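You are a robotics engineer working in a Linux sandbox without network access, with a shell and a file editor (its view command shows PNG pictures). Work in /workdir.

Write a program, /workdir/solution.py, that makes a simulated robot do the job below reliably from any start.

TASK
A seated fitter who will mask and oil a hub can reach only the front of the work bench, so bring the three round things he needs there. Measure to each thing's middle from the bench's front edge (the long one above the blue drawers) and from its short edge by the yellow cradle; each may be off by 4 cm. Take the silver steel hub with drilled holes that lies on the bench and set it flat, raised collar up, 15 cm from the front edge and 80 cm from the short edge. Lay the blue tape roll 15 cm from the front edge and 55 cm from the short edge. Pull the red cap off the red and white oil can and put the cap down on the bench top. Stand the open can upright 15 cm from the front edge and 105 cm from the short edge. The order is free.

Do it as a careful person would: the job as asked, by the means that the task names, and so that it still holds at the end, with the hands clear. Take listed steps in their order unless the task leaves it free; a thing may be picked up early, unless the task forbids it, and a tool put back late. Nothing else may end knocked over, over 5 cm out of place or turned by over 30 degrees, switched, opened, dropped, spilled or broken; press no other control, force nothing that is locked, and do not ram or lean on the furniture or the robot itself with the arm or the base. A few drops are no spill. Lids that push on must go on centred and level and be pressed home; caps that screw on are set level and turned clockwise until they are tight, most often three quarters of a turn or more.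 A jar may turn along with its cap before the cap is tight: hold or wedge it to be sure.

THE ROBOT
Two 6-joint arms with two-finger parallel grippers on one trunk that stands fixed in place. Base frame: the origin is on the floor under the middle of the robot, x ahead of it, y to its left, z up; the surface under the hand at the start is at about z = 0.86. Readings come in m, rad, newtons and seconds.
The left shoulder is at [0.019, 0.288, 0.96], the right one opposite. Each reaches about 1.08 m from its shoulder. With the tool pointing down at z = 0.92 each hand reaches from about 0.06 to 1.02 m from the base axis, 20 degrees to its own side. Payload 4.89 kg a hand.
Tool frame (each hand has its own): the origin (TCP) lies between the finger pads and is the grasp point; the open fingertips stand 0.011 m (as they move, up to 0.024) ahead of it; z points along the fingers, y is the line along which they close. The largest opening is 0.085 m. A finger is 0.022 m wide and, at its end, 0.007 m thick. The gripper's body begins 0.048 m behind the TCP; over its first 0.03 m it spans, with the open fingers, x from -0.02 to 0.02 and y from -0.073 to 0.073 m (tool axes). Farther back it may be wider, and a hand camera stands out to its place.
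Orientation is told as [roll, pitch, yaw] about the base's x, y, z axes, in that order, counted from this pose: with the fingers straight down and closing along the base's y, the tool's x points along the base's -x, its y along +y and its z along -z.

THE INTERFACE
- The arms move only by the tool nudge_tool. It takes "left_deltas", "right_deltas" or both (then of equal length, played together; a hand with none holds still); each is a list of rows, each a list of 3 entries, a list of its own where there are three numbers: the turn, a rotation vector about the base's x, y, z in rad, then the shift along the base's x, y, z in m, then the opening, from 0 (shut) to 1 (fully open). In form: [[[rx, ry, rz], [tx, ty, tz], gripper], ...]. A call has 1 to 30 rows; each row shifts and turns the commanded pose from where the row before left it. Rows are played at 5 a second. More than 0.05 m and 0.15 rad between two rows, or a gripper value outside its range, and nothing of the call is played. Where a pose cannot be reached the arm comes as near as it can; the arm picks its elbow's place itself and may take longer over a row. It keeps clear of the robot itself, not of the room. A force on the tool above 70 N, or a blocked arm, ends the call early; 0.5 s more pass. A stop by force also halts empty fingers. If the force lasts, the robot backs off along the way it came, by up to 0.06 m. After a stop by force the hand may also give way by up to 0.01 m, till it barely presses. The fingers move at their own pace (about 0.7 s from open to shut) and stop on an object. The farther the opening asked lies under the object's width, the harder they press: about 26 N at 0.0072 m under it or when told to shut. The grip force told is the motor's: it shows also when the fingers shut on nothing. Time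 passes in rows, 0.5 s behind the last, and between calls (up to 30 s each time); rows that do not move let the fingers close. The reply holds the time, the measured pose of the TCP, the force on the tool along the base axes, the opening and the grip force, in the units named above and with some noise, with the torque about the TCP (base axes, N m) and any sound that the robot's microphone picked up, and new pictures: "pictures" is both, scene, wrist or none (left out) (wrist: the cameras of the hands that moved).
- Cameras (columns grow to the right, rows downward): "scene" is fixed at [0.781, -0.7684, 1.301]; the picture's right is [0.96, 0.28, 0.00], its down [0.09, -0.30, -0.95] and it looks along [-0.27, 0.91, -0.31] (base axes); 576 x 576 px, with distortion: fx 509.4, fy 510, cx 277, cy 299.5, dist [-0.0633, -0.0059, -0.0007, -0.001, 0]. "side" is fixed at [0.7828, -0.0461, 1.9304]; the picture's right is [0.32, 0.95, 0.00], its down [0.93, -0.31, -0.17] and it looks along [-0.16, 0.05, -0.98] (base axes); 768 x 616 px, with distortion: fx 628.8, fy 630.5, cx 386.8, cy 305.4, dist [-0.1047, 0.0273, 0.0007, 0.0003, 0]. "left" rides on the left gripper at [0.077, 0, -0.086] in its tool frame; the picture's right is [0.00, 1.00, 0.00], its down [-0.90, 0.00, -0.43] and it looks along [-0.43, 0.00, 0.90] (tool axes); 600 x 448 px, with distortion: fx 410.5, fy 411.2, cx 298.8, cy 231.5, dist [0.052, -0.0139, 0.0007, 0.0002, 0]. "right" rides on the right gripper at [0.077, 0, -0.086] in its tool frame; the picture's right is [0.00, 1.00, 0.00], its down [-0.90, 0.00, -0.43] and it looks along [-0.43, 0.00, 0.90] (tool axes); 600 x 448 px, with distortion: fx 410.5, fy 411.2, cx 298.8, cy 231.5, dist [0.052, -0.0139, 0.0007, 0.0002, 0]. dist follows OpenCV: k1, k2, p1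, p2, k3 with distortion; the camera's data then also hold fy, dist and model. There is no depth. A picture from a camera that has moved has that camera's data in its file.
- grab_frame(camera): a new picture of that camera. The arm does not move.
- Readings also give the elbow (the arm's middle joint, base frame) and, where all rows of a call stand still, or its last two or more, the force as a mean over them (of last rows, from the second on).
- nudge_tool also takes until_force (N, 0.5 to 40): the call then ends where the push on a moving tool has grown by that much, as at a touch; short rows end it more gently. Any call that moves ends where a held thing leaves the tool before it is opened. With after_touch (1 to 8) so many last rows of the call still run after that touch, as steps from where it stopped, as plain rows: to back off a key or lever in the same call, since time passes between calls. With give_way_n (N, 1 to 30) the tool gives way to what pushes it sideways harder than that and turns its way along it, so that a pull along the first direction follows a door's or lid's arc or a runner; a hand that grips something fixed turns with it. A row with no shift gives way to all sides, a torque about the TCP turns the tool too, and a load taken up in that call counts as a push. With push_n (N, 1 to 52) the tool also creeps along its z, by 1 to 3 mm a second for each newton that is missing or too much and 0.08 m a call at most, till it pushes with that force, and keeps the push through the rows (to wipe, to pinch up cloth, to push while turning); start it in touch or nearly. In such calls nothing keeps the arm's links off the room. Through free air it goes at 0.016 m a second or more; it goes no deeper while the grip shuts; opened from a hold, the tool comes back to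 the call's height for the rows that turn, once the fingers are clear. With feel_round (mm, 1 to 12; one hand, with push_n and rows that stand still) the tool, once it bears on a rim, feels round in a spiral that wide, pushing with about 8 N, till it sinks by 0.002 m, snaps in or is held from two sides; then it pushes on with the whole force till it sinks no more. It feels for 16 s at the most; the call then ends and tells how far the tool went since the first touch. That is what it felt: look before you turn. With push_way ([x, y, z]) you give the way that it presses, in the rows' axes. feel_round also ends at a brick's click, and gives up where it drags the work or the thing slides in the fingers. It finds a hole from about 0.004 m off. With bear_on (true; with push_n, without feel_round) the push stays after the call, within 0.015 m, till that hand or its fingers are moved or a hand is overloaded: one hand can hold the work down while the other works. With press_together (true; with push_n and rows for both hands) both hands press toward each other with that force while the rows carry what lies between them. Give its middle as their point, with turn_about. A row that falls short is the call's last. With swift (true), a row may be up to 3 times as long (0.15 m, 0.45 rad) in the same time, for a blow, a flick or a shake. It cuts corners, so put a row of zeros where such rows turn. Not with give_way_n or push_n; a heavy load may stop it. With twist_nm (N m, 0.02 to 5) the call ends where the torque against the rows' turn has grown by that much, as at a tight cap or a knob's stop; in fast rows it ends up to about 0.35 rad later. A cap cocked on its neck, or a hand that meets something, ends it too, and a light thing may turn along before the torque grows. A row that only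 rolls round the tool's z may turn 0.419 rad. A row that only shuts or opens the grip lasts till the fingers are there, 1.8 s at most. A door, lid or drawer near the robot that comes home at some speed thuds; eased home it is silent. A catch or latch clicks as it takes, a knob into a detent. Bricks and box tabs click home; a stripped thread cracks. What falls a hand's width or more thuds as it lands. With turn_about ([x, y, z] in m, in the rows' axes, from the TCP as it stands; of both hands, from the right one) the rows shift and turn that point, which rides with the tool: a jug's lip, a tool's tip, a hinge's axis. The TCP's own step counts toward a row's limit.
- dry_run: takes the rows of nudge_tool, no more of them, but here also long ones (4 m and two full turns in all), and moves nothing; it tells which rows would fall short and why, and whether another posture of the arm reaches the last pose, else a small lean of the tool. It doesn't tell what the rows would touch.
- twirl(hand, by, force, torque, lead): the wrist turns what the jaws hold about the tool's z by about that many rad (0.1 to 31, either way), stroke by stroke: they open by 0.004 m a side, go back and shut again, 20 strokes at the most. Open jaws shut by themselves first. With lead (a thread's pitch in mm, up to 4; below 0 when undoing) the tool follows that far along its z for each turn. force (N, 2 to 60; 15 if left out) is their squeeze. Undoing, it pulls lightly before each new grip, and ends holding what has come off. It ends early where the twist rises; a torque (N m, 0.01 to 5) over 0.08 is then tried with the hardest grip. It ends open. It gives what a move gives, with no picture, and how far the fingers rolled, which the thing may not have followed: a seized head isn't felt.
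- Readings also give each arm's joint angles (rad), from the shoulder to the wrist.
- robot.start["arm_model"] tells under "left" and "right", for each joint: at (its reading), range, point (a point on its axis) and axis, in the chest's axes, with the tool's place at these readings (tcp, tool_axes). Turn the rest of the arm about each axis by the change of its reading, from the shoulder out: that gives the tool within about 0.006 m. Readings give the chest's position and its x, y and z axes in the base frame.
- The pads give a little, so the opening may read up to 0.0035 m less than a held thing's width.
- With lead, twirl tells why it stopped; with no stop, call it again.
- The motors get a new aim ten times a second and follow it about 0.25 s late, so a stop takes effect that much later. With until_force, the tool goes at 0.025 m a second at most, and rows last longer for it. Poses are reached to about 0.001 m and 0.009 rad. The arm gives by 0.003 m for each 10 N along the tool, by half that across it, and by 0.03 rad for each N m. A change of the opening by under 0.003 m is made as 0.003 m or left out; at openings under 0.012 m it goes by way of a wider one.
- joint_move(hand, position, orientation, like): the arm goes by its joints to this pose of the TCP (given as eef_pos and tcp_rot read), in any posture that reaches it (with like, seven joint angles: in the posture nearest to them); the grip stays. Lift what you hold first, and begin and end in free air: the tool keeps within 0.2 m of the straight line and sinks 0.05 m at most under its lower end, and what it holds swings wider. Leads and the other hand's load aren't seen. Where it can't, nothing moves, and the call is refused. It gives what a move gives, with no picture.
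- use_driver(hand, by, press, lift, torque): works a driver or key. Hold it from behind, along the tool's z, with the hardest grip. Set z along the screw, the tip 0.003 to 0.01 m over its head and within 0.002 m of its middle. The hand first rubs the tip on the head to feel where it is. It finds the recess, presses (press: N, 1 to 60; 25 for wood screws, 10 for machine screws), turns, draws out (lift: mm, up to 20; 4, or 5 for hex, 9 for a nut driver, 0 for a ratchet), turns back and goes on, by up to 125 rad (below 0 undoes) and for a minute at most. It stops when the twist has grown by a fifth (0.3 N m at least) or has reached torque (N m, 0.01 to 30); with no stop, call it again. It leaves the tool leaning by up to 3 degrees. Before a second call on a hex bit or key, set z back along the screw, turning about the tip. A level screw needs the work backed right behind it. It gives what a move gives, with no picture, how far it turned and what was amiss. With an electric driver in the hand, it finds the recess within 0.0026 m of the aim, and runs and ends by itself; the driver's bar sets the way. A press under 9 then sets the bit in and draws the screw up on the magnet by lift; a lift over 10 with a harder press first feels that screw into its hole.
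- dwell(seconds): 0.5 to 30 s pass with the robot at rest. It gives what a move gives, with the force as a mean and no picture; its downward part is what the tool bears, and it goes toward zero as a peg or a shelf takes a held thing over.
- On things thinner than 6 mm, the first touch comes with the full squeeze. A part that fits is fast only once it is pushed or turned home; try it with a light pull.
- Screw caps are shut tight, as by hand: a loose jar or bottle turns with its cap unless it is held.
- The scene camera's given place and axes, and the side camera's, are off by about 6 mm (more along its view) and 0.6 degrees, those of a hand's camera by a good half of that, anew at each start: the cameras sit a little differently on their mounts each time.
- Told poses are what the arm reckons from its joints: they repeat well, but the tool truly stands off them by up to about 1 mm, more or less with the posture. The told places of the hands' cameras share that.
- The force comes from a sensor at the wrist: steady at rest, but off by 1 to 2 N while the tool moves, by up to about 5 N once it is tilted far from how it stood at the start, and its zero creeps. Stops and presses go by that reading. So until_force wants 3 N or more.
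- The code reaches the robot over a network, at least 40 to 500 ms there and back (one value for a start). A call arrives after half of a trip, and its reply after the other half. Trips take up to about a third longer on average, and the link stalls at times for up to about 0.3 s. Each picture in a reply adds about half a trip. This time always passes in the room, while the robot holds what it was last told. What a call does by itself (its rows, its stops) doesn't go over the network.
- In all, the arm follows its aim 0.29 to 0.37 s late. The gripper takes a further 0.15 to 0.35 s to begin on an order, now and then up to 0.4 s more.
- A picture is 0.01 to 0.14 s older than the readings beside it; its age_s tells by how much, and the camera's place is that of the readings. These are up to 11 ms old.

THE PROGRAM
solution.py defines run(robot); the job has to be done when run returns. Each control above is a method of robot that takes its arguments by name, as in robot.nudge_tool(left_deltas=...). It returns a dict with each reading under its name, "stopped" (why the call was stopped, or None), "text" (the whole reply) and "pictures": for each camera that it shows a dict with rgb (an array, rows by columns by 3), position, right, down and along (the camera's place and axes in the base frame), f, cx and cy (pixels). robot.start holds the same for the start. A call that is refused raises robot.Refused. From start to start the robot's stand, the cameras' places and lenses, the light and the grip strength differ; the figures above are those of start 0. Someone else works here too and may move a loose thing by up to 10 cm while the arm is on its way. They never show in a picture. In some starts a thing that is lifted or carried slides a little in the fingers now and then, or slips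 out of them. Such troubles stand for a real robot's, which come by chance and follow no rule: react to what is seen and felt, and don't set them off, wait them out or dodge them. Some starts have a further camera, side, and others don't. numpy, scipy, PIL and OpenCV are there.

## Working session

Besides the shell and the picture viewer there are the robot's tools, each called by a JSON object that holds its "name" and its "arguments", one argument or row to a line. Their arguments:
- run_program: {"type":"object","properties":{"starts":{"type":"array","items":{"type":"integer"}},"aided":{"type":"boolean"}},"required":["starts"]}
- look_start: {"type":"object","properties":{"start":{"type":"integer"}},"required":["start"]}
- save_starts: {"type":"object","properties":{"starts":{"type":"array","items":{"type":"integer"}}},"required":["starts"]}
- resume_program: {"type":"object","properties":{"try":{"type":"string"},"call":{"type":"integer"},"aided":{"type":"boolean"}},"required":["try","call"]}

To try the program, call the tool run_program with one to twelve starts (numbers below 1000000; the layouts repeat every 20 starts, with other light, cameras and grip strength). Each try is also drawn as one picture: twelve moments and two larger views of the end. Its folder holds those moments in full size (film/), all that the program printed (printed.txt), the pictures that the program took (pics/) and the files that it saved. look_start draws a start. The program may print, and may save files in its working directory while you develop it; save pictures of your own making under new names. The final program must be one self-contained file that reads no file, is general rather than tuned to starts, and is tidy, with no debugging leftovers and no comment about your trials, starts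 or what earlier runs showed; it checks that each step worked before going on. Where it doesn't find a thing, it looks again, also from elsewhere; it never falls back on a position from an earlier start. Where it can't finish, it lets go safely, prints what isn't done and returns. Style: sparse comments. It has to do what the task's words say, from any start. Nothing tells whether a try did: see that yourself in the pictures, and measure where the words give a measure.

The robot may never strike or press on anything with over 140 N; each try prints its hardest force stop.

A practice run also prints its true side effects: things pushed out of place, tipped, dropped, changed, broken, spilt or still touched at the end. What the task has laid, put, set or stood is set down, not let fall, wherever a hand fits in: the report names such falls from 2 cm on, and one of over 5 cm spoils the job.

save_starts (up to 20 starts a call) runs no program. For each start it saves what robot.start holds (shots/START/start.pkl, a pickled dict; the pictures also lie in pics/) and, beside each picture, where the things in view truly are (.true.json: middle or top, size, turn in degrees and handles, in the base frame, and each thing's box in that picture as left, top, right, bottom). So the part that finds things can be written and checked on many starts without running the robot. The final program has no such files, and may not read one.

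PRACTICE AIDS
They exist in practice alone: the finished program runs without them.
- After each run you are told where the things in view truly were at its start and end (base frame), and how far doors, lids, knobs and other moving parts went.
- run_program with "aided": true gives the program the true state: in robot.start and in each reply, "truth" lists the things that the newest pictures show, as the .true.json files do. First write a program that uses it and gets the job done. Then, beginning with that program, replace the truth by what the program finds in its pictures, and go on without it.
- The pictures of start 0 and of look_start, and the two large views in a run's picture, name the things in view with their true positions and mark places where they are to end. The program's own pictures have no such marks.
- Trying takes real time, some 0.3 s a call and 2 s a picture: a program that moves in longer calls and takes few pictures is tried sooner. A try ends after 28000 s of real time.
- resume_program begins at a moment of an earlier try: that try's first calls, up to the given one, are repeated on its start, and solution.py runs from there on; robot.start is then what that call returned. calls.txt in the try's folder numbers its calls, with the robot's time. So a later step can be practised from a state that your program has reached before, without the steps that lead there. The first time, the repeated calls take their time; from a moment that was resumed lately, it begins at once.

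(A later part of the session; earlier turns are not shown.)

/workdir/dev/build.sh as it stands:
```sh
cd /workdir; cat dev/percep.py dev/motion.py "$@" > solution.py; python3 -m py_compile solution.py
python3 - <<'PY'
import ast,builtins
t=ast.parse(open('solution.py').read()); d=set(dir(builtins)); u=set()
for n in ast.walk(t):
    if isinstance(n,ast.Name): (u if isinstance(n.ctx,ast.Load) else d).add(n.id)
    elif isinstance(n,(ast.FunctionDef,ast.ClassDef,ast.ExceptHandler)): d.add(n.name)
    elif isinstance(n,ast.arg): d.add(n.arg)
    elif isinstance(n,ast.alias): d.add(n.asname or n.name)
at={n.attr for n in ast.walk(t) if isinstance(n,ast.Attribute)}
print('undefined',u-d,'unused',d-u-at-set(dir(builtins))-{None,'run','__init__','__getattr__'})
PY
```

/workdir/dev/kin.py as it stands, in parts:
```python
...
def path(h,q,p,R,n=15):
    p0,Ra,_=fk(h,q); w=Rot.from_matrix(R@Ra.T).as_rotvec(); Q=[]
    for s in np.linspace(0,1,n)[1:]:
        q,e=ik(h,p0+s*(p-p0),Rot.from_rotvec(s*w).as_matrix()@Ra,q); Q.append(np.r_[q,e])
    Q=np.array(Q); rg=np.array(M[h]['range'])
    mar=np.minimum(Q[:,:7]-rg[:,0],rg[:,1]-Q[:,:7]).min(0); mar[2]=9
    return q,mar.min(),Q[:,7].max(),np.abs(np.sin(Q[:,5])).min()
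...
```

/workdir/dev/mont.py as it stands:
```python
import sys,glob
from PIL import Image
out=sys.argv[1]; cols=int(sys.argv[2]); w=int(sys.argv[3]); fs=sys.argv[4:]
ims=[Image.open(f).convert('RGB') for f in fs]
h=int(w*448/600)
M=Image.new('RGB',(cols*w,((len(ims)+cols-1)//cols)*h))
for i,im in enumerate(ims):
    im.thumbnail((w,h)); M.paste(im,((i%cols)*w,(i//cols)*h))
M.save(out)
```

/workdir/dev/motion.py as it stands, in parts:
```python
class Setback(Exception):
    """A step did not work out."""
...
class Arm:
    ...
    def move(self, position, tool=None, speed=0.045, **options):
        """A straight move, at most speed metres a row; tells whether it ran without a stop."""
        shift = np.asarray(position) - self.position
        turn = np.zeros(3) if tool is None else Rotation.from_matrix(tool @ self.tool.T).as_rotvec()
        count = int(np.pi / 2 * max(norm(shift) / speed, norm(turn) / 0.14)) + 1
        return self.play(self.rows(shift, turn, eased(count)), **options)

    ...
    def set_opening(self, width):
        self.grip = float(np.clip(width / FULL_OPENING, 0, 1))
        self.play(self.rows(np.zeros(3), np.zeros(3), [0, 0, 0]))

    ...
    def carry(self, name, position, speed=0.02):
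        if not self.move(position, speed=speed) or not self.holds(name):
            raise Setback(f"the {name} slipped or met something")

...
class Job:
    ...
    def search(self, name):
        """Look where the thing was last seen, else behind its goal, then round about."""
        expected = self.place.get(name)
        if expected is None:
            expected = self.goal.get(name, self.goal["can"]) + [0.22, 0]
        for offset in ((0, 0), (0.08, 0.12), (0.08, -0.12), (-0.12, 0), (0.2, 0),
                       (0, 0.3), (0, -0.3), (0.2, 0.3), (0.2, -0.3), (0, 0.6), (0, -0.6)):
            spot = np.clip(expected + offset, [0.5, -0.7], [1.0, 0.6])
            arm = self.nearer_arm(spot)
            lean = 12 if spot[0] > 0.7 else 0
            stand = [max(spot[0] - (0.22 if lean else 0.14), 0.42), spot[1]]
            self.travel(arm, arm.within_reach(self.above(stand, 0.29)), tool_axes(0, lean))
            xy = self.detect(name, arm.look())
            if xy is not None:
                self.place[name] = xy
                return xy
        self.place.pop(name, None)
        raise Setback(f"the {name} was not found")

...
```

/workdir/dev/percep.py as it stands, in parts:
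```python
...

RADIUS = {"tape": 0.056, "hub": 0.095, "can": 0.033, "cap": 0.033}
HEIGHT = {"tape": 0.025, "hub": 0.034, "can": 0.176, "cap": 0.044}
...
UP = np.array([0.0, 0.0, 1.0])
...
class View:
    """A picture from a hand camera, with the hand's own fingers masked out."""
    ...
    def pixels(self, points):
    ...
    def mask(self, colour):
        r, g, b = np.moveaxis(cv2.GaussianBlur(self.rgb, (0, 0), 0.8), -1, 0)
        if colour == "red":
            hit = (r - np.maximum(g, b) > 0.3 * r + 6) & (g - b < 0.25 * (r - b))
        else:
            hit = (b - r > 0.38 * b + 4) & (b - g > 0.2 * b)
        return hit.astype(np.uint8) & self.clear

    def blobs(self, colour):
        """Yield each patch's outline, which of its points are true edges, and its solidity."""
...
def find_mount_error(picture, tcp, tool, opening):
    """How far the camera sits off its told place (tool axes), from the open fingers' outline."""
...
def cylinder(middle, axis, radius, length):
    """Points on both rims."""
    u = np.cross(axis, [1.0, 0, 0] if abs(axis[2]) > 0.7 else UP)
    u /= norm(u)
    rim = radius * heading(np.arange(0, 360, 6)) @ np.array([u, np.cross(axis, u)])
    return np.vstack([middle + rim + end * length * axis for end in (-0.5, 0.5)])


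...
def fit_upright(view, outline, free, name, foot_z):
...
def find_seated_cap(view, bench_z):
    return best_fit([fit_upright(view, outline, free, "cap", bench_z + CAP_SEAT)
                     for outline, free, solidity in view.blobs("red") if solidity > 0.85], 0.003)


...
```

{"name": "run_program", "arguments": {
  "starts": [3,5,6,7,8,9,10,11,12,13,14,16],
  "aided": true
}}

```text
start 3: the program ran to its end; ended at 320 s after 141 calls; force stops 0; side effects: none; picture: runs/009_start3/film.png
truly, at the start (base frame, m): drilled steel hub middle [0.82, 0.06, 0.877], turned -90.0 degrees; work bench top [0.84, -0.25, 0.86], turned -90.0 degrees; masking tape middle [0.88, 0.32, 0.872], turned -90.0 degrees; penetrating oil can middle [0.83, -0.18, 0.941], turned -90.0 degrees; lid middle [0.83, -0.18, 1.013], turned -90.0 degrees
truly, at the end (base frame, m): drilled steel hub middle [0.569, 0.017, 0.877], turned -90.0 degrees; work bench top [0.84, -0.25, 0.86], turned -90.0 degrees; masking tape middle [0.57, 0.269, 0.872], turned -91.0 degrees; penetrating oil can middle [0.567, -0.233, 0.941], turned -91.0 degrees; lid middle [0.712, -0.233, 0.883], turned -91.0 degrees
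truly, parts that move: left bench drawer slides from 0 (shut) to 340 (open) mm: 0 at the start, 0 to 0 on the way, 0 at the end; small spray bottle trigger turns from 0 (shut) to 20 (open) degrees: -0 at the start, -0 to -0 on the way, -0 at the end; right bench drawer slides from 0 (shut) to 340 (open) mm: 0 at the start, 0 to 0 on the way, 0 at the end; feeder index button slides from 0 (shut) to 4 (open) mm: -0 at the start, -0 to -0 on the way, -0 at the end
All done.

start 5: the program crashed; ended at 169 s after 75 calls; force stops 0; side effects: none; picture: runs/009_start5/film.png
truly, at the start (base frame, m): drilled steel hub middle [0.82, 0.01, 0.877], turned -90.0 degrees; work bench top [0.84, -0.3, 0.86], turned -90.0 degrees; masking tape middle [0.88, 0.27, 0.872], turned -90.0 degrees; penetrating oil can middle [0.83, -0.23, 0.941], turned -90.0 degrees; lid middle [0.83, -0.23, 1.013], turned -90.0 degrees
truly, at the end (base frame, m): drilled steel hub middle [0.82, 0.01, 0.877], turned -90.0 degrees; work bench top [0.84, -0.3, 0.86], turned -90.0 degrees; masking tape middle [0.569, 0.217, 0.872], turned -91.0 degrees; penetrating oil can middle [0.565, -0.282, 0.941], turned -90.0 degrees; lid middle [0.565, -0.282, 1.013], turned -90.0 degrees
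truly, parts that move: left bench drawer slides from 0 (shut) to 340 (open) mm: 0 at the start, 0 to 0 on the way, 0 at the end; small spray bottle trigger turns from 0 (shut) to 20 (open) degrees: -0 at the start, -0 to -0 on the way, -0 at the end
Traceback (most recent call last):
  File "solution.py", line 995, in run
    _p=_P(robot); _run(_p)
                  ~~~~^^^^
  File "solution.py", line 953, in run
    job.work(open_items)
    ~~~~~~~~^^^^^^^^^^^^
  File "solution.py", line 940, in work
    step()
    ~~~~^^
  File "solution.py", line 777, in move_can
    self.pull_cap()
    ~~~~~~~~~~~~~^^
  File "solution.py", line 745, in pull_cap
    elif not shows_cap(view, xy, self.bench_z):
             ~~~~~~~~~^^^^^^^^^^^^^^^^^^^^^^^^
  File "solution.py", line 988, in f
    r=g(*a,**k); print('     ',n,r if r is None or isinstance(r,tuple) else np.round(r,4),file=_log)
                                                                            ~~~~~~~~^^^^^
numpy._core._exceptions._UFuncOutputCastingError: Cannot cast ufunc 'multiply' output from dtype('float64') to dtype('bool') with casting rule 'same_kind'

start 6: the program ran to its end; ended at 312 s after 141 calls; force stops 0; side effects: none; picture: runs/009_start6/film.png
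truly, at the start (base frame, m): drilled steel hub middle [0.82, 0.06, 0.877], turned -90.0 degrees; work bench top [0.84, -0.25, 0.86], turned -90.0 degrees; masking tape middle [0.88, 0.32, 0.872], turned -90.0 degrees; penetrating oil can middle [0.83, -0.18, 0.941], turned -90.0 degrees; lid middle [0.83, -0.18, 1.013], turned -90.0 degrees; left bench drawer middle [0.591, 0.25, 0.731], slid to 0.0 (shut 0.0, open 0.34)
truly, at the end (base frame, m): drilled steel hub middle [0.568, 0.013, 0.877], turned -90.0 degrees; work bench top [0.84, -0.25, 0.86], turned -90.0 degrees; masking tape middle [0.57, 0.264, 0.872], turned -91.0 degrees; penetrating oil can middle [0.569, -0.237, 0.941], turned -90.0 degrees; lid middle [0.705, -0.232, 0.883], turned -86.0 degrees
truly, parts that move: left bench drawer slides from 0 (shut) to 340 (open) mm: 0 at the start, 0 to 0 on the way, 0 at the end; small spray bottle trigger turns from 0 (shut) to 20 (open) degrees: -0 at the start, -0 to -0 on the way, -0 at the end; feeder index button slides from 0 (shut) to 4 (open) mm: -0 at the start, -0 to -0 on the way, -0 at the end
All done.

start 7: the program crashed; ended at 172 s after 75 calls; force stops 0; side effects: none; picture: runs/009_start7/film.png
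truly, at the start (base frame, m): drilled steel hub middle [0.82, -0.04, 0.877], turned -90.0 degrees; work bench top [0.84, -0.35, 0.86], turned -90.0 degrees; masking tape middle [0.88, 0.22, 0.872], turned -90.0 degrees; penetrating oil can middle [0.83, -0.28, 0.941], turned -90.0 degrees; lid middle [0.83, -0.28, 1.013], turned -90.0 degrees
truly, at the end (base frame, m): drilled steel hub middle [0.82, -0.04, 0.877], turned -90.0 degrees; work bench top [0.84, -0.35, 0.86], turned -90.0 degrees; masking tape middle [0.571, 0.166, 0.872], turned -91.0 degrees; penetrating oil can middle [0.568, -0.334, 0.941], turned -90.0 degrees; lid middle [0.568, -0.334, 1.013], turned -90.0 degrees
truly, parts that move: left bench drawer slides from 0 (shut) to 340 (open) mm: 0 at the start, 0 to 0 on the way, 0 at the end; small spray bottle trigger turns from 0 (shut) to 20 (open) degrees: -0 at the start, -0 to -0 on the way, -0 at the end
Traceback (most recent call last):
  File "solution.py", line 995, in run
    _p=_P(robot); _run(_p)
                  ~~~~^^^^
  File "solution.py", line 953, in run
    job.work(open_items)
    ~~~~~~~~^^^^^^^^^^^^
  File "solution.py", line 940, in work
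    step()
    ~~~~^^
  File "solution.py", line 777, in move_can
    self.pull_cap()
    ~~~~~~~~~~~~~^^
  File "solution.py", line 745, in pull_cap
    elif not shows_cap(view, xy, self.bench_z):
             ~~~~~~~~~^^^^^^^^^^^^^^^^^^^^^^^^
  File "solution.py", line 988, in f
    r=g(*a,**k); print('     ',n,r if r is None or isinstance(r,tuple) else np.round(r,4),file=_log)
                                                                            ~~~~~~~~^^^^^
numpy._core._exceptions._UFuncOutputCastingError: Cannot cast ufunc 'multiply' output from dtype('float64') to dtype('bool') with casting rule 'same_kind'

start 8: the program ran to its end; ended at 303 s after 143 calls; force stops 0; side effects: none; picture: runs/009_start8/film.png
truly, at the start (base frame, m): drilled steel hub middle [0.82, 0.01, 0.877], turned -90.0 degrees; work bench top [0.84, -0.3, 0.86], turned -90.0 degrees; masking tape middle [0.88, 0.27, 0.872], turned -90.0 degrees; penetrating oil can middle [0.83, -0.23, 0.941], turned -90.0 degrees; lid middle [0.83, -0.23, 1.013], turned -90.0 degrees
truly, at the end (base frame, m): drilled steel hub middle [0.572, -0.034, 0.877], turned -90.0 degrees; work bench top [0.84, -0.3, 0.86], turned -90.0 degrees; masking tape middle [0.573, 0.218, 0.872], turned -90.0 degrees; penetrating oil can middle [0.572, -0.284, 0.941], turned -90.0 degrees; lid middle [0.711, -0.259, 0.883], turned -90.0 degrees
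truly, parts that move: left bench drawer slides from 0 (shut) to 340 (open) mm: 0 at the start, 0 to 0 on the way, 0 at the end; small spray bottle trigger turns from 0 (shut) to 20 (open) degrees: -0 at the start, -0 to -0 on the way, -0 at the end; right bench drawer slides from 0 (shut) to 340 (open) mm: 0 at the start, 0 to 0 on the way, 0 at the end
All done.

start 9: the program crashed; ended at 166 s after 77 calls; force stops 0; side effects: none; picture: runs/009_start9/film.png
truly, at the start (base frame, m): drilled steel hub middle [0.82, 0.06, 0.877], turned -90.0 degrees; work bench top [0.84, -0.25, 0.86], turned -90.0 degrees; masking tape middle [0.88, 0.32, 0.872], turned -90.0 degrees; penetrating oil can middle [0.83, -0.18, 0.941], turned -90.0 degrees; lid middle [0.83, -0.18, 1.013], turned -90.0 degrees; left bench drawer middle [0.591, 0.25, 0.731], slid to 0.0 (shut 0.0, open 0.34)
truly, at the end (base frame, m): drilled steel hub middle [0.82, 0.06, 0.877], turned -90.0 degrees; work bench top [0.84, -0.25, 0.86], turned -90.0 degrees; masking tape middle [0.568, 0.266, 0.872], turned -88.0 degrees; penetrating oil can middle [0.566, -0.235, 0.941], turned -90.0 degrees; lid middle [0.566, -0.235, 1.013], turned -90.0 degrees
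truly, parts that move: left bench drawer slides from 0 (shut) to 340 (open) mm: 0 at the start, 0 to 0 on the way, 0 at the end; small spray bottle trigger turns from 0 (shut) to 20 (open) degrees: -0 at the start, -0 to -0 on the way, -0 at the end
Traceback (most recent call last):
  File "solution.py", line 995, in run
    _p=_P(robot); _run(_p)
                  ~~~~^^^^
  File "solution.py", line 953, in run
    job.work(open_items)
    ~~~~~~~~^^^^^^^^^^^^
  File "solution.py", line 940, in work
    step()
    ~~~~^^
  File "solution.py", line 777, in move_can
    self.pull_cap()
    ~~~~~~~~~~~~~^^
  File "solution.py", line 745, in pull_cap
    elif not shows_cap(view, xy, self.bench_z):
             ~~~~~~~~~^^^^^^^^^^^^^^^^^^^^^^^^
  File "solution.py", line 988, in f
    r=g(*a,**k); print('     ',n,r if r is None or isinstance(r,tuple) else np.round(r,4),file=_log)
                                                                            ~~~~~~~~^^^^^
numpy._core._exceptions._UFuncOutputCastingError: Cannot cast ufunc 'multiply' output from dtype('float64') to dtype('bool') with casting rule 'same_kind'

start 10: the program crashed; ended at 216 s after 97 calls; force stops 0; side effects: none; picture: runs/009_start10/film.png
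truly, at the start (base frame, m): drilled steel hub middle [0.82, -0.04, 0.877], turned -90.0 degrees; work bench top [0.84, -0.35, 0.86], turned -90.0 degrees; masking tape middle [0.88, 0.22, 0.872], turned -90.0 degrees; penetrating oil can middle [0.83, -0.28, 0.941], turned -90.0 degrees; lid middle [0.83, -0.28, 1.013], turned -90.0 degrees
truly, at the end (base frame, m): drilled steel hub middle [0.82, -0.04, 0.877], turned -90.0 degrees; work bench top [0.84, -0.35, 0.86], turned -90.0 degrees; masking tape middle [0.572, 0.167, 0.872], turned -90.0 degrees; penetrating oil can middle [0.573, -0.335, 0.941], turned -89.0 degrees; lid middle [0.712, -0.277, 0.883], turned -96.0 degrees
truly, parts that move: left bench drawer slides from 0 (shut) to 340 (open) mm: 0 at the start, 0 to 0 on the way, 0 at the end; small spray bottle trigger turns from 0 (shut) to 20 (open) degrees: -0 at the start, -0 to -0 on the way, -0 at the end; right bench drawer slides from 0 (shut) to 340 (open) mm: 0 at the start, 0 to 0 on the way, 0 at the end
The can slid down in the fingers; gripping it anew.
Setback: the cap slipped or met something
Traceback (most recent call last):
  File "solution.py", line 995, in run
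    _p=_P(robot); _run(_p)
                  ~~~~^^^^
  File "solution.py", line 953, in run
    job.work(open_items)
    ~~~~~~~~^^^^^^^^^^^^
  File "solution.py", line 937, in work
    if self.looks_done(name):
       ~~~~~~~~~~~~~~~^^^^^^
  File "solution.py", line 918, in looks_done
    in_place = np.abs(self.search(name) - self.goal[name]).max() < NEAR_ENOUGH
                      ~~~~~~~~~~~^^^^^^
  File "solution.py", line 581, in search
    xy = self.detect(name, arm.look())
  File "solution.py", line 549, in detect
    return self.detect_can(view) if name == "can" else self.detect_cap(view)
           ~~~~~~~~~~~~~~~^^^^^^
  File "solution.py", line 557, in detect_can
    self.capped = shows_cap(view, xy, self.bench_z)
                  ~~~~~~~~~^^^^^^^^^^^^^^^^^^^^^^^^
  File "solution.py", line 988, in f
    r=g(*a,**k); print('     ',n,r if r is None or isinstance(r,tuple) else np.round(r,4),file=_log)
                                                                            ~~~~~~~~^^^^^
numpy._core._exceptions._UFuncOutputCastingError: Cannot cast ufunc 'multiply' output from dtype('float64') to dtype('bool') with casting rule 'same_kind'

start 11: the program ran to its end; ended at 312 s after 141 calls; force stops 0; side effects: none; picture: runs/009_start11/film.png
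truly, at the start (base frame, m): drilled steel hub middle [0.82, 0.01, 0.877], turned -90.0 degrees; work bench top [0.84, -0.3, 0.86], turned -90.0 degrees; masking tape middle [0.88, 0.27, 0.872], turned -90.0 degrees; penetrating oil can middle [0.83, -0.23, 0.941], turned -90.0 degrees; lid middle [0.83, -0.23, 1.013], turned -90.0 degrees
truly, at the end (base frame, m): drilled steel hub middle [0.57, -0.037, 0.877], turned -90.0 degrees; work bench top [0.84, -0.3, 0.86], turned -90.0 degrees; masking tape middle [0.571, 0.214, 0.872], turned -90.0 degrees; penetrating oil can middle [0.569, -0.287, 0.941], turned -90.0 degrees; lid middle [0.709, -0.263, 0.883], turned -90.0 degrees
truly, parts that move: left bench drawer slides from 0 (shut) to 340 (open) mm: 0 at the start, 0 to 0 on the way, 0 at the end; small spray bottle trigger turns from 0 (shut) to 20 (open) degrees: -0 at the start, -0 to -0 on the way, -0 at the end; feeder index button slides from 0 (shut) to 4 (open) mm: -0 at the start, -0 to -0 on the way, -0 at the end
All done.

start 12: the program crashed; ended at 218 s after 88 calls; force stops 0; side effects: none; picture: runs/009_start12/film.png
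truly, at the start (base frame, m): drilled steel hub middle [0.82, 0.06, 0.877], turned -90.0 degrees; work bench top [0.84, -0.25, 0.86], turned -90.0 degrees; masking tape middle [0.88, 0.32, 0.872], turned -90.0 degrees; penetrating oil can middle [0.83, -0.18, 0.941], turned -90.0 degrees; lid middle [0.83, -0.18, 1.013], turned -90.0 degrees
truly, at the end (base frame, m): drilled steel hub middle [0.82, 0.06, 0.877], turned -90.0 degrees; work bench top [0.84, -0.25, 0.86], turned -90.0 degrees; masking tape middle [0.572, 0.269, 0.872], turned -90.0 degrees; penetrating oil can middle [0.573, -0.231, 0.941], turned -91.0 degrees; lid middle [0.713, -0.233, 0.883], turned -83.0 degrees
truly, parts that move: left bench drawer slides from 0 (shut) to 340 (open) mm: 0 at the start, 0 to 0 on the way, 0 at the end; small spray bottle trigger turns from 0 (shut) to 20 (open) degrees: -0 at the start, -0 to -0 on the way, -0 at the end; right bench drawer slides from 0 (shut) to 340 (open) mm: 0 at the start, 0 to 0 on the way, 0 at the end; feeder index button slides from 0 (shut) to 4 (open) mm: -0 at the start, -0 to -0 on the way, -0 at the end
Setback: the cap slipped or met something
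Traceback (most recent call last):
  File "solution.py", line 995, in run
    _p=_P(robot); _run(_p)
                  ~~~~^^^^
  File "solution.py", line 953, in run
    job.work(open_items)
    ~~~~~~~~^^^^^^^^^^^^
  File "solution.py", line 937, in work
    if self.looks_done(name):
       ~~~~~~~~~~~~~~~^^^^^^
  File "solution.py", line 918, in looks_done
    in_place = np.abs(self.search(name) - self.goal[name]).max() < NEAR_ENOUGH
                      ~~~~~~~~~~~^^^^^^
  File "solution.py", line 581, in search
    xy = self.detect(name, arm.look())
  File "solution.py", line 549, in detect
    return self.detect_can(view) if name == "can" else self.detect_cap(view)
           ~~~~~~~~~~~~~~~^^^^^^
  File "solution.py", line 557, in detect_can
    self.capped = shows_cap(view, xy, self.bench_z)
                  ~~~~~~~~~^^^^^^^^^^^^^^^^^^^^^^^^
  File "solution.py", line 988, in f
    r=g(*a,**k); print('     ',n,r if r is None or isinstance(r,tuple) else np.round(r,4),file=_log)
                                                                            ~~~~~~~~^^^^^
numpy._core._exceptions._UFuncOutputCastingError: Cannot cast ufunc 'multiply' output from dtype('float64') to dtype('bool') with casting rule 'same_kind'

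start 13: the program ran to its end; ended at 326 s after 149 calls; force stops 0; side effects: none; picture: runs/009_start13/film.png
truly, at the start (base frame, m): drilled steel hub middle [0.82, -0.04, 0.877], turned -90.0 degrees; work bench top [0.84, -0.35, 0.86], turned -90.0 degrees; masking tape middle [0.88, 0.22, 0.872], turned -90.0 degrees; penetrating oil can middle [0.83, -0.28, 0.941], turned -90.0 degrees; lid middle [0.83, -0.28, 1.013], turned -90.0 degrees
truly, at the end (base frame, m): drilled steel hub middle [0.568, -0.08, 0.877], turned -90.0 degrees; work bench top [0.84, -0.35, 0.86], turned -90.0 degrees; masking tape middle [0.568, 0.171, 0.872], turned -91.0 degrees; penetrating oil can middle [0.567, -0.328, 0.941], turned -91.0 degrees; lid middle [0.698, -0.271, 0.883], turned -91.0 degrees
truly, parts that move: left bench drawer slides from 0 (shut) to 340 (open) mm: 0 at the start, 0 to 0 on the way, 0 at the end; small spray bottle trigger turns from 0 (shut) to 20 (open) degrees: -0 at the start, -0 to -0 on the way, -0 at the end
The can slid down in the fingers; gripping it anew.
All done.

start 14: the program ran to its end; ended at 286 s after 141 calls; force stops 0; side effects: none; picture: runs/009_start14/film.png
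truly, at the start (base frame, m): drilled steel hub middle [0.82, 0.01, 0.877], turned -90.0 degrees; work bench top [0.84, -0.3, 0.86], turned -90.0 degrees; masking tape middle [0.88, 0.27, 0.872], turned -90.0 degrees; penetrating oil can middle [0.83, -0.23, 0.941], turned -90.0 degrees
truly, at the end (base frame, m): drilled steel hub middle [0.57, -0.032, 0.877], turned -90.0 degrees; work bench top [0.84, -0.3, 0.86], turned -90.0 degrees; masking tape middle [0.57, 0.22, 0.872], turned -92.0 degrees; penetrating oil can middle [0.569, -0.281, 0.941], turned -90.0 degrees; lid middle [0.708, -0.258, 0.883], turned -88.0 degrees
truly, parts that move: left bench drawer slides from 0 (shut) to 340 (open) mm: 0 at the start, 0 to 0 on the way, 0 at the end; small spray bottle trigger turns from 0 (shut) to 20 (open) degrees: -0 at the start, -0 to -0 on the way, -0 at the end; right bench drawer slides from 0 (shut) to 340 (open) mm: 0 at the start, 0 to 0 on the way, 0 at the end
All done.

start 16: the program ran to its end; ended at 293 s after 141 calls; force stops 0; side effects: none; picture: runs/009_start16/film.png
truly, at the start (base frame, m): drilled steel hub middle [0.82, 0.01, 0.877], turned -90.0 degrees; work bench top [0.84, -0.3, 0.86], turned -90.0 degrees; masking tape middle [0.88, 0.27, 0.872], turned -90.0 degrees; penetrating oil can middle [0.83, -0.23, 0.941], turned -90.0 degrees; lid middle [0.83, -0.23, 1.013], turned -90.0 degrees
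truly, at the end (base frame, m): drilled steel hub middle [0.568, -0.029, 0.877], turned -90.0 degrees; work bench top [0.84, -0.3, 0.86], turned -90.0 degrees; masking tape middle [0.568, 0.221, 0.872], turned -90.0 degrees; penetrating oil can middle [0.566, -0.279, 0.941], turned -90.0 degrees; lid middle [0.707, -0.267, 0.883], turned -90.0 degrees
truly, parts that move: left bench drawer slides from 0 (shut) to 340 (open) mm: 0 at the start, 0 to 0 on the way, 0 at the end; small spray bottle trigger turns from 0 (shut) to 20 (open) degrees: -0 at the start, -0 to -0 on the way, -0 at the end; right bench drawer slides from 0 (shut) to 340 (open) mm: 0 at the start, 0 to 0 on the way, 0 at the end; feeder index button slides from 0 (shut) to 4 (open) mm: -0 at the start, -0 to -0 on the way, -0 at the end
All done.
```

```bash
cd /workdir; sed -i 's/isinstance(r,tuple)/isinstance(r,(tuple,bool))/' dev/logwrap.py; cat > dev/lg.sh <<'E'
# usage: lg.sh run from to
awk -v a=$2 -v b=$3 '{ if ($0 ~ /^[0-9]/) p=($1>=a && $1<=b); if (p) print }' /workdir/runs/$1/log.txt | sed -E -e 's/l \[0.4[0-9]* 0.35[0-9]* 1.[0-9]*\] F\[[^]]*\] o0.0[0-9]*\/[0-9]* \|//' -e 's/stopped in //' -e 's/the force on the tool changed.*/TOUCH/' | cut -c1-200
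E
for s in 5 7 9; do tail -3 runs/009_start$s/log.txt | cut -c1-150; done; sh dev/lg.sh 009_start10 48 62 | grep -v "TRUE lid"; sh dev/lg.sh 009_start10 78 88; sh dev/lg.sh 009_start12 70 78; python3 dev/mont.py /tmp/m.png 3 500 $(for s in 5 7 9; do ls runs/009_start$s/pics/*_left.png | tail -1; done)
```

```text
73 162.4 park<let_go<clear_hands  r [0.5806 -0.2938 1.2197] F[0.8 0.2 -1.1] o0.0851/0 
74 167.2 change_posture<park<let_go  r [0.58 -0.2939 1.2199] F[-0.8 0.0 -0.4] o0.0851/0 
75 169.2 park<let_go<clear_hands  r [0.4403 -0.3574 1.1993] F[-0.5 0.3 0.0] o0.0851/0 
73 164.4 park<let_go<clear_hands  r [0.58 -0.2945 1.2185] F[-0.8 -3.6 1.7] o0.0851/0 
74 169.4 change_posture<park<let_go  r [0.5801 -0.294 1.2197] F[-1.1 0.0 -0.7] o0.0851/0 
75 171.4 park<let_go<clear_hands  r [0.4398 -0.3567 1.1986] F[0.1 0.3 0.2] o0.0851/0 
75 159.2 park<let_go<clear_hands  r [0.5809 -0.2937 1.22] F[0.7 0.0 -0.2] o0.0853/0 
76 163.9 change_posture<park<let_go  r [0.5802 -0.2942 1.2201] F[0.4 1.2 -0.4] o0.0853/0 
77 165.9 park<let_go<clear_hands  r [0.4404 -0.3568 1.2] F[0.2 1.1 0.7] o0.0853/0 
48 108.4 carry<carry_can<move_can  r [0.8354 -0.2823 0.9611] F[0.4 5.8 1.9] o0.0652/29 
49 109.6 steady_force<carry_can<move_can   r [0.8354 -0.2823 0.9612] F[0.3 5.9 1.7] o0.0652/29 
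50 111.5 feel<set_down<move_can  r [0.8356 -0.2823 0.9605] F[0.5 6.5 2.0] o0.0652/28 row 5 (right hand): TOUCH
51 113.3 set_opening<move_can  r [0.8356 -0.2823 0.9605] F[0.3 6.2 1.7] o0.0852/0 
52 115.3 grip_can<move_can  r [0.7663 -0.2706 0.9607] F[0.8 5.8 2.1] o0.0852/0 
53 116.4 grip_can<move_can  r [0.7669 -0.2695 0.9436] F[0.1 5.8 2.3] o0.0852/0 
54 116.4 look<grip_can<move_can right  
      find_can_foot [ 0.8327 -0.2826]
55 122.2 feel<grip_can<move_can  r [0.8368 -0.2836 0.9435] F[0.0 5.6 2.1] o0.0852/0 
56 123.3 steady_force<grip_can<move_can   r [0.8368 -0.2837 0.9433] F[0.0 6.0 2.1] o0.0852/0 
57 125.8 set_opening<shut_on<grip_can  r [0.8368 -0.2837 0.9435] F[0.2 5.8 2.4] o0.0648/29 
   TRUE penetrating oil can [0.832, -0.283, 0.958] -89.0 0
58 127.6 carry<carry_can<move_can  r [0.837 -0.284 0.961] F[0.4 6.3 -1.4] o0.0648/29 
59 128.8 steady_force<carry_can<move_can   r [0.837 -0.284 0.9611] F[0.6 6.6 -1.5] o0.0648/28 
   TRUE penetrating oil can [0.767, -0.296, 0.958] -89.0 0
60 133.8 carry_can<move_can  r [0.7723 -0.2969 0.9609] F[0.5 6.0 -1.0] o0.0648/28 
61 135.0 steady_force<carry_can<move_can   r [0.7723 -0.2969 0.9609] F[0.6 5.9 -1.0] o0.0648/29 
   TRUE penetrating oil can [0.701, -0.309, 0.958] -89.0 0
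62 140.1 carry_can<move_can  r [0.7063 -0.3098 0.9613] F[0.8 6.1 -1.1] o0.0648/29 
78 176.0 set_opening<shut_on<pull_cap  l [0.573 -0.3345 1.0169] F[1.7 0.0 0.4] o0.0648/28 
   TRUE lid [0.573, -0.335, 1.025] -89.0 0
79 178.3 pull_cap<move_can  l [0.573 -0.3344 1.0288] F[1.5 0.3 -0.5] o0.0648/28  heard: pop
80 179.5 steady_force<pull_cap<move_can  l [0.573 -0.3344 1.0286] F[1.8 0.4 -0.3] o0.0648/28 | r [0.5779 -0.3357 0.9435] F[0.2 6.0 -0.6] o0.0648/29 
   TRUE lid [0.573, -0.334, 1.067] -89.0 0
81 181.3 carry<pull_cap<move_can  l [0.5726 -0.3342 1.071] F[1.6 0.0 -0.6] o0.0648/28 
   TRUE lid [0.712, -0.279, 0.885] -96.0 5
82 184.1 carry<pull_cap<move_can  l [0.7001 -0.2757 1.0694] F[1.4 0.4 -0.3] o0.0504/2 row 8 (left hand): the held thing left the tool; the commanded pose is now the measured one heard: thud
   TRUE lid [0.712, -0.277, 0.883] -96.0 0
83 185.6 set_opening<let_go<clear_hands  l [0.7002 -0.2757 1.0694] F[1.3 0.3 0.1] o0.0000/22 
84 187.0 rise<park<let_go  l [0.6809 -0.2547 1.1207] F[1.6 0.0 0.1] o0.0000/21 
85 192.8 park<let_go<clear_hands  l [0.4394 0.357 1.1998] F[0.0 0.2 -0.6] o0.0000/21 
86 194.3 set_opening<let_go<clear_hands  r [0.5779 -0.3357 0.9435] F[0.1 6.0 -0.9] o0.0648/28 
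87 195.6 feel<set_down<let_go  r [0.578 -0.3357 0.9434] F[0.1 6.2 2.2] o0.0648/29 row 3 (right hand): TOUCH
88 197.7 set_opening<let_go<clear_hands  r [0.578 -0.3357 0.9434] F[-0.1 5.9 2.1] o0.0852/0 
70 175.2 steady_force<pull_cap<move_can  l [0.5726 -0.2302 1.0284] F[0.2 -1.0 -0.1] o0.0657/43 | r [0.5784 -0.2324 0.9355] F[-1.3 3.0 -1.8] o0.0648/44 
   TRUE lid [0.572, -0.231, 1.067] -91.0 0
71 177.2 carry<pull_cap<move_can  l [0.5719 -0.2293 1.0699] F[0.7 -0.9 -0.1] o0.0657/43 
   TRUE lid [0.714, -0.233, 1.066] -91.0 0
72 179.8 carry<pull_cap<move_can  l [0.7132 -0.2313 1.0695] F[-0.3 -0.6 0.5] o0.0657/43 
   TRUE lid [0.713, -0.233, 0.883] -83.0 0
73 182.3 carry<pull_cap<move_can  l [0.7131 -0.2319 0.9785] F[0.3 -1.0 0.4] o0.0000/18 row 6 (left hand): the held thing left the tool; the commanded pose is now the measured one heard: thud
74 183.9 set_opening<let_go<clear_hands  l [0.7132 -0.2319 0.9785] F[0.4 -1.1 0.7] o0.0000/36 
75 185.9 rise<park<let_go  l [0.7097 -0.2289 1.1192] F[0.2 -1.2 -0.1] o0.0000/35 
76 191.5 park<let_go<clear_hands  l [0.4401 0.3577 1.2003] F[1.0 -0.2 -0.2] o0.0000/36 
77 193.2 set_opening<let_go<clear_hands  r [0.5787 -0.2324 0.9355] F[-0.4 2.8 -1.8] o0.0648/43 
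78 194.4 feel<set_down<let_go  r [0.5787 -0.2324 0.9355] F[-0.5 2.8 -1.8] o0.0648/44 
```

View /tmp/m.png

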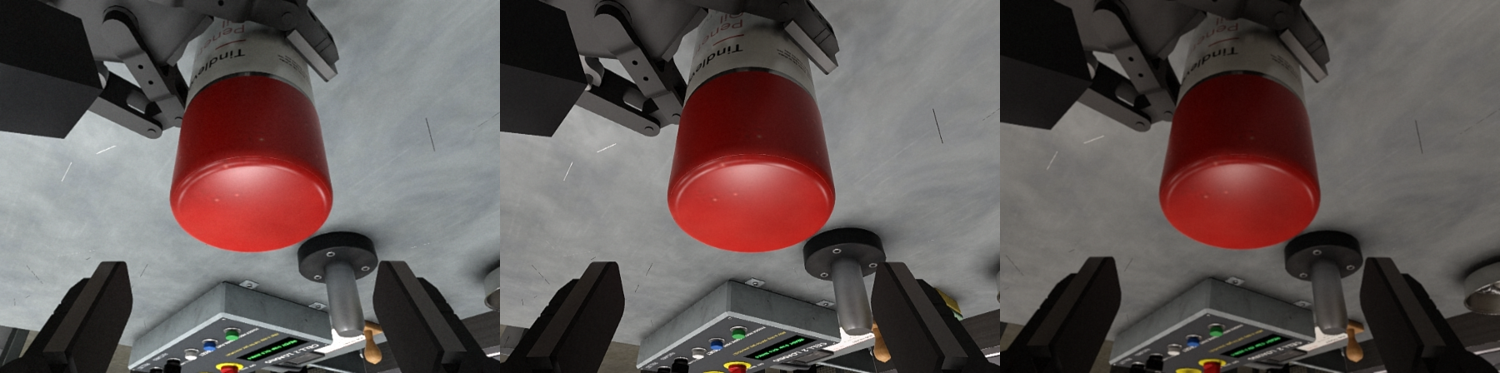

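```bash
cd /workdir && for s in 5 7 9; do grep -E "find_seated|mount" runs/009_start$s/log.txt | tr '\n' ' '; echo; done; ls runs/009*/miss*; cat > dev/miss.py <<'E'
import sys,pickle; sys.path.insert(0,'dev')
from percep import *
ims=[]
for f in sys.argv[1:]:
    v=View.__new__(View); v.__dict__.update(pickle.load(open(f,'rb')))
    im=np.clip(v.rgb,0,255).astype(np.uint8).copy()
    m=v.mask('red'); cs=cv2.findContours(m,cv2.RETR_LIST,cv2.CHAIN_APPROX_NONE)[0]; cv2.drawContours(im,cs,-1,(0,255,0),1)
    for o,fr,s in v.blobs('red'):
        xy,e=fit_upright(v,o,fr,'cap',.99); print(f,len(o),round(s,2),xy.round(4),round(e*1000,2))
        for p in v.pixels(cylinder(np.append(xy,.99+.022),UP,.033,.044)): cv2.circle(im,(int(p[0]),int(p[1])),1,(255,255,0),-1)
    ims.append(im)
cv2.imwrite('/tmp/m.png',np.hstack(ims)[...,::-1])
E
python3 dev/miss.py runs/009*/miss_find_seated*
```

```text
      find_mount_error [ 0.004 -0.001  0.004]       find_mount_error [ 0.002 -0.001  0.   ]       find_seated_cap [ 0.5649 -0.2802]       find_seated_cap None 
      find_mount_error [0.    0.    0.007]       find_mount_error [-0.004  0.     0.004]       find_seated_cap [ 0.5661 -0.334 ]       find_seated_cap None 
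      find_mount_error [0.003 0.003 0.003]       find_mount_error [ 0.001 -0.002 -0.001]       find_seated_cap [ 0.5643 -0.233 ]       find_seated_cap None 
runs/009_start11/miss_find_loose_cap_136.pkl
runs/009_start11/miss_find_loose_cap_91.pkl
runs/009_start14/miss_find_loose_cap_136.pkl
runs/009_start14/miss_find_loose_cap_91.pkl
runs/009_start16/miss_find_loose_cap_136.pkl
runs/009_start16/miss_find_loose_cap_91.pkl
runs/009_start3/miss_find_loose_cap_135.pkl
runs/009_start3/miss_find_loose_cap_91.pkl
runs/009_start5/miss_find_seated_cap_65.pkl
runs/009_start6/miss_find_loose_cap_135.pkl
runs/009_start6/miss_find_loose_cap_91.pkl
runs/009_start7/miss_find_seated_cap_65.pkl
runs/009_start8/miss_find_loose_cap_138.pkl
runs/009_start8/miss_find_loose_cap_91.pkl
runs/009_start9/miss_find_seated_cap_67.pkl
runs/009_start5/miss_find_seated_cap_65.pkl 611 0.99 [ 0.565  -0.2806] 3.23
runs/009_start7/miss_find_seated_cap_65.pkl 629 0.99 [ 0.5664 -0.3342] 3.34
runs/009_start9/miss_find_seated_cap_67.pkl 49 0.99 [ 0.8231 -0.6402] 16.94
runs/009_start9/miss_find_seated_cap_67.pkl 607 0.99 [ 0.5652 -0.2338] 3.05
```

View /tmp/m.png

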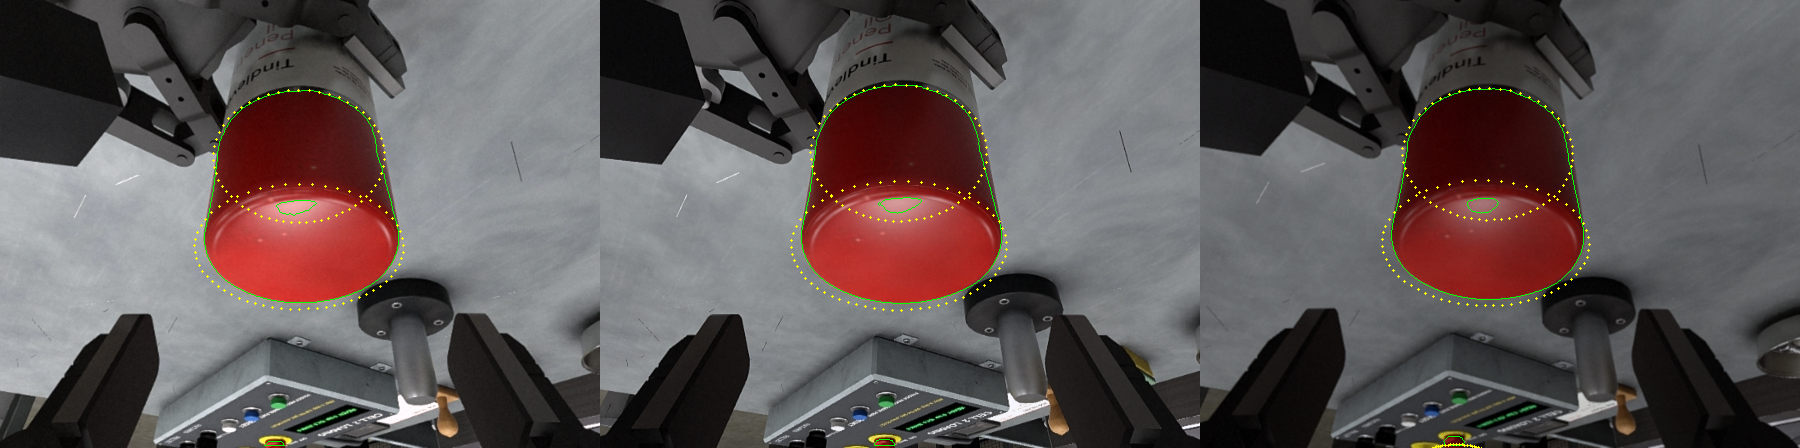

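```bash
cd /workdir && sh dev/lg.sh 009_start12 55 63 | grep -v "TRUE lid"; cat > dev/off.py <<'E'
import sys,glob,json,os; sys.path.insert(0,'dev')
import percep; from percep import *
CA=np.array([[0,1,0],[-.9033,0,-.4288],[-.4288,0,.9033]])
def pic(f):
    p=json.load(open(f[:-4]+'.json')); p['rgb']=cv2.imread(f)[...,::-1]
    R=np.array([p['right'],p['down'],p['along']]).T@CA
    return p,np.array(p['position'])-R@[.077,0,-.086],R
def views(run):
    cal={}
    for h in('left','right'):
        p,t,R=pic(f'{run}/pics/000_{h}.png'); rgb=p['rgb']; g=np.median(rgb[149:298],axis=(0,1))
        cal[h]=(find_mount_error(p,t,R,.0852),np.array([.97,1,1.02])*g.mean()/g)
    for f in sorted(glob.glob(run+'/pics/*.png')):
        h=f[:-4].split('_')[-1]
        if h in cal and '/000_' not in f:
            p,t,R=pic(f); yield f,View(p,t,R,.0852,*cal[h])
E
cat > /tmp/a.py <<'E'
import sys; sys.path.insert(0,'dev')
from off import *
S=[]
for run in sorted(glob.glob('runs/009*')):
    for f,v in views(run):
        for o,fr,s in v.blobs('red'):
            if s>.85:
                for z in (.86,.99):
                    xy,e=fit_upright(v,o,fr,'cap',z)
                    if e<.0045: S.append((z,v,o,fr))
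print(len(S))
for r,h in [(.033,.044),(.032,.044),(.0315,.044),(.031,.044),(.0315,.042),(.0315,.046),(.031,.046)]:
    RADIUS['cap']=r;HEIGHT['cap']=h
    for z0 in(.86,.99):
        E=np.array([fit_upright(v,o,fr,'cap',z)[1] for z,v,o,fr in S if z==z0])*1000
        print(r,h,z0,len(E),np.percentile(E,[50,90,100]).round(2))
E
python3 /tmp/a.py
```

```text
55 139.7 steady_force<carry_can<move_can   r [0.6417 -0.2198 0.961] F[-0.4 3.4 -5.8] o0.0648/43 
   TRUE penetrating oil can [0.573, -0.232, 0.959] -90.0 0
56 144.9 carry_can<move_can  r [0.5786 -0.2328 0.9615] F[0.0 3.6 -5.6] o0.0648/43 
57 146.4 steady_force<carry_can<move_can   r [0.5786 -0.2327 0.9615] F[0.0 3.6 -5.5] o0.0648/44 
   TRUE penetrating oil can [0.573, -0.231, 0.941] -91.0 0
58 150.7 feel<set_down<move_can  r [0.5786 -0.2323 0.9355] F[-0.7 3.9 -2.0] o0.0648/43 row 14 (right hand): TOUCH
59 151.9 feel<set_down<move_can  r [0.5786 -0.2323 0.9355] F[-0.4 3.8 -1.9] o0.0648/43 
60 156.9 travel<pull_cap<move_can  l [0.5425 -0.1931 1.1197] F[0.2 -1.0 0.6] o0.0848/0 
61 158.1 travel<pull_cap<move_can  l [0.5431 -0.1924 1.1154] F[0.4 -1.4 1.6] o0.0848/0 
62 158.1 look<pull_cap<move_can left  
      find_seated_cap [ 0.5724 -0.2292]
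63 160.2 travel<pull_cap<move_can  l [0.5718 -0.2285 1.1201] F[-0.2 -0.8 0.1] o0.0848/0 
125
0.033 0.044 0.86 27 [2.12 3.48 4.48]
0.033 0.044 0.99 98 [1.65 2.43 3.15]
0.032 0.044 0.86 27 [1.22 2.71 3.98]
0.032 0.044 0.99 98 [0.95 1.46 2.53]
0.0315 0.044 0.86 27 [0.76 2.31 3.71]
0.0315 0.044 0.99 98 [0.68 1.29 2.75]
0.031 0.044 0.86 27 [0.52 2.15 3.43]
0.031 0.044 0.99 98 [0.7  1.24 2.98]
0.0315 0.042 0.86 27 [0.52 2.13 3.6 ]
0.0315 0.042 0.99 98 [1.02 2.63 4.94]
0.0315 0.046 0.86 27 [1.33 2.92 4.23]
0.0315 0.046 0.99 98 [1.33 2.09 2.76]
0.031 0.046 0.86 27 [0.85 2.53 3.89]
0.031 0.046 0.99 98 [1.   1.7  2.52]
```

```bash
cd /workdir && python3 - <<'E'
def rep(s,a,b):
    assert s.count(a)==1,(s.count(a),a)
    return s.replace(a,b)
p=open('dev/percep.py').read()
p=rep(p,'"can": 0.033, "cap": 0.033}','"can": 0.033, "cap": 0.031}')
p=rep(p,'if solidity > 0.85], 0.003)','if solidity > 0.85], 0.0035)')
open('dev/percep.py','w').write(p)
m=open('dev/motion.py').read()
m=rep(m,'''            lean = 12 if spot[0] > 0.7 else 0
            stand = [max(spot[0] - (0.22 if lean else 0.14), 0.42), spot[1]]
''','''            # The cap is sought from more nearly above, as the can may hide it.
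            x = spot[0] - (0.06 if name == "cap" else 0.14)
            lean = 12 if x > 0.56 else 0
            stand = [max(x - (0.08 if lean else 0), 0.42), spot[1]]
''')
open('dev/motion.py','w').write(m)
E
cat > dev/fault_cap.py <<'E'


# ---- fault injection: the cap is dropped somewhere on its way ----
_run2=run
def run(robot):
    rng=np.random.default_rng(int(abs(sum(robot.start['left_eef_pos']))*1e5))
    st={'n':0}; stage=rng.choice([0,1,1,1,1,1]); carry=Arm.carry; frac=rng.uniform(.1,.5); side=rng.uniform(-.6,.9)
    def c(self,name,position,speed=.02):
        if name=='cap':
            st['n']+=1
            if st['n']==stage+1:
                d=position-self.position
                if stage: d=Rotation.from_rotvec([0,0,side]).apply(d)*frac
                else: d=d+[rng.uniform(0,.008),0,0]
                print('INJECT',stage,d.round(3))
                self.move(self.position+d,speed=speed); self.set_opening(.085); self.set_opening(0)
                raise Setback('injected drop')
        return carry(self,name,position,speed)
    Arm.carry=c
    ld=Job.looks_done
    Job.looks_done=lambda s,n: True if n in('tape',) else ld(s,n)
    _run2(robot)
E
sh dev/build.sh dev/logwrap.py dev/fault_cap.py; grep -n "stand = " -B6 -A3 dev/motion.py
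```

```text
undefined set() unused {'_'}
282-                       (0, 0.3), (0, -0.3), (0.2, 0.3), (0.2, -0.3), (0, 0.6), (0, -0.6)):
283-            spot = np.clip(expected + offset, [0.5, -0.7], [1.0, 0.6])
284-            arm = self.nearer_arm(spot)
285-            # The cap is sought from more nearly above, as the can may hide it.
286-            x = spot[0] - (0.06 if name == "cap" else 0.14)
287-            lean = 12 if x > 0.56 else 0
288:            stand = [max(x - (0.08 if lean else 0), 0.42), spot[1]]
289-            self.travel(arm, arm.within_reach(self.above(stand, 0.29)), tool_axes(0, lean))
290-            xy = self.detect(name, arm.look())
291-            if xy is not None:
```

```bash
cd /workdir && python3 - <<'E'
def rep(s,a,b):
    assert s.count(a)==1,(s.count(a),a)
    return s.replace(a,b)
m=open('dev/motion.py').read()
m=rep(m,'''            x = spot[0] - (0.06 if name == "cap" else 0.14)
            lean = 12 if x > 0.56 else 0
            stand = [max(x - (0.08 if lean else 0), 0.42), spot[1]]
''','''            lean, back = (12, 0.22) if spot[0] > 0.75 else (0, 0.07 if name == "cap" else 0.14)
            stand = [max(spot[0] - back, 0.42), spot[1]]
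''')
open('dev/motion.py','w').write(m)
E
sh dev/build.sh dev/logwrap.py dev/fault_cap.py
```

```text
undefined set() unused {'_'}
```

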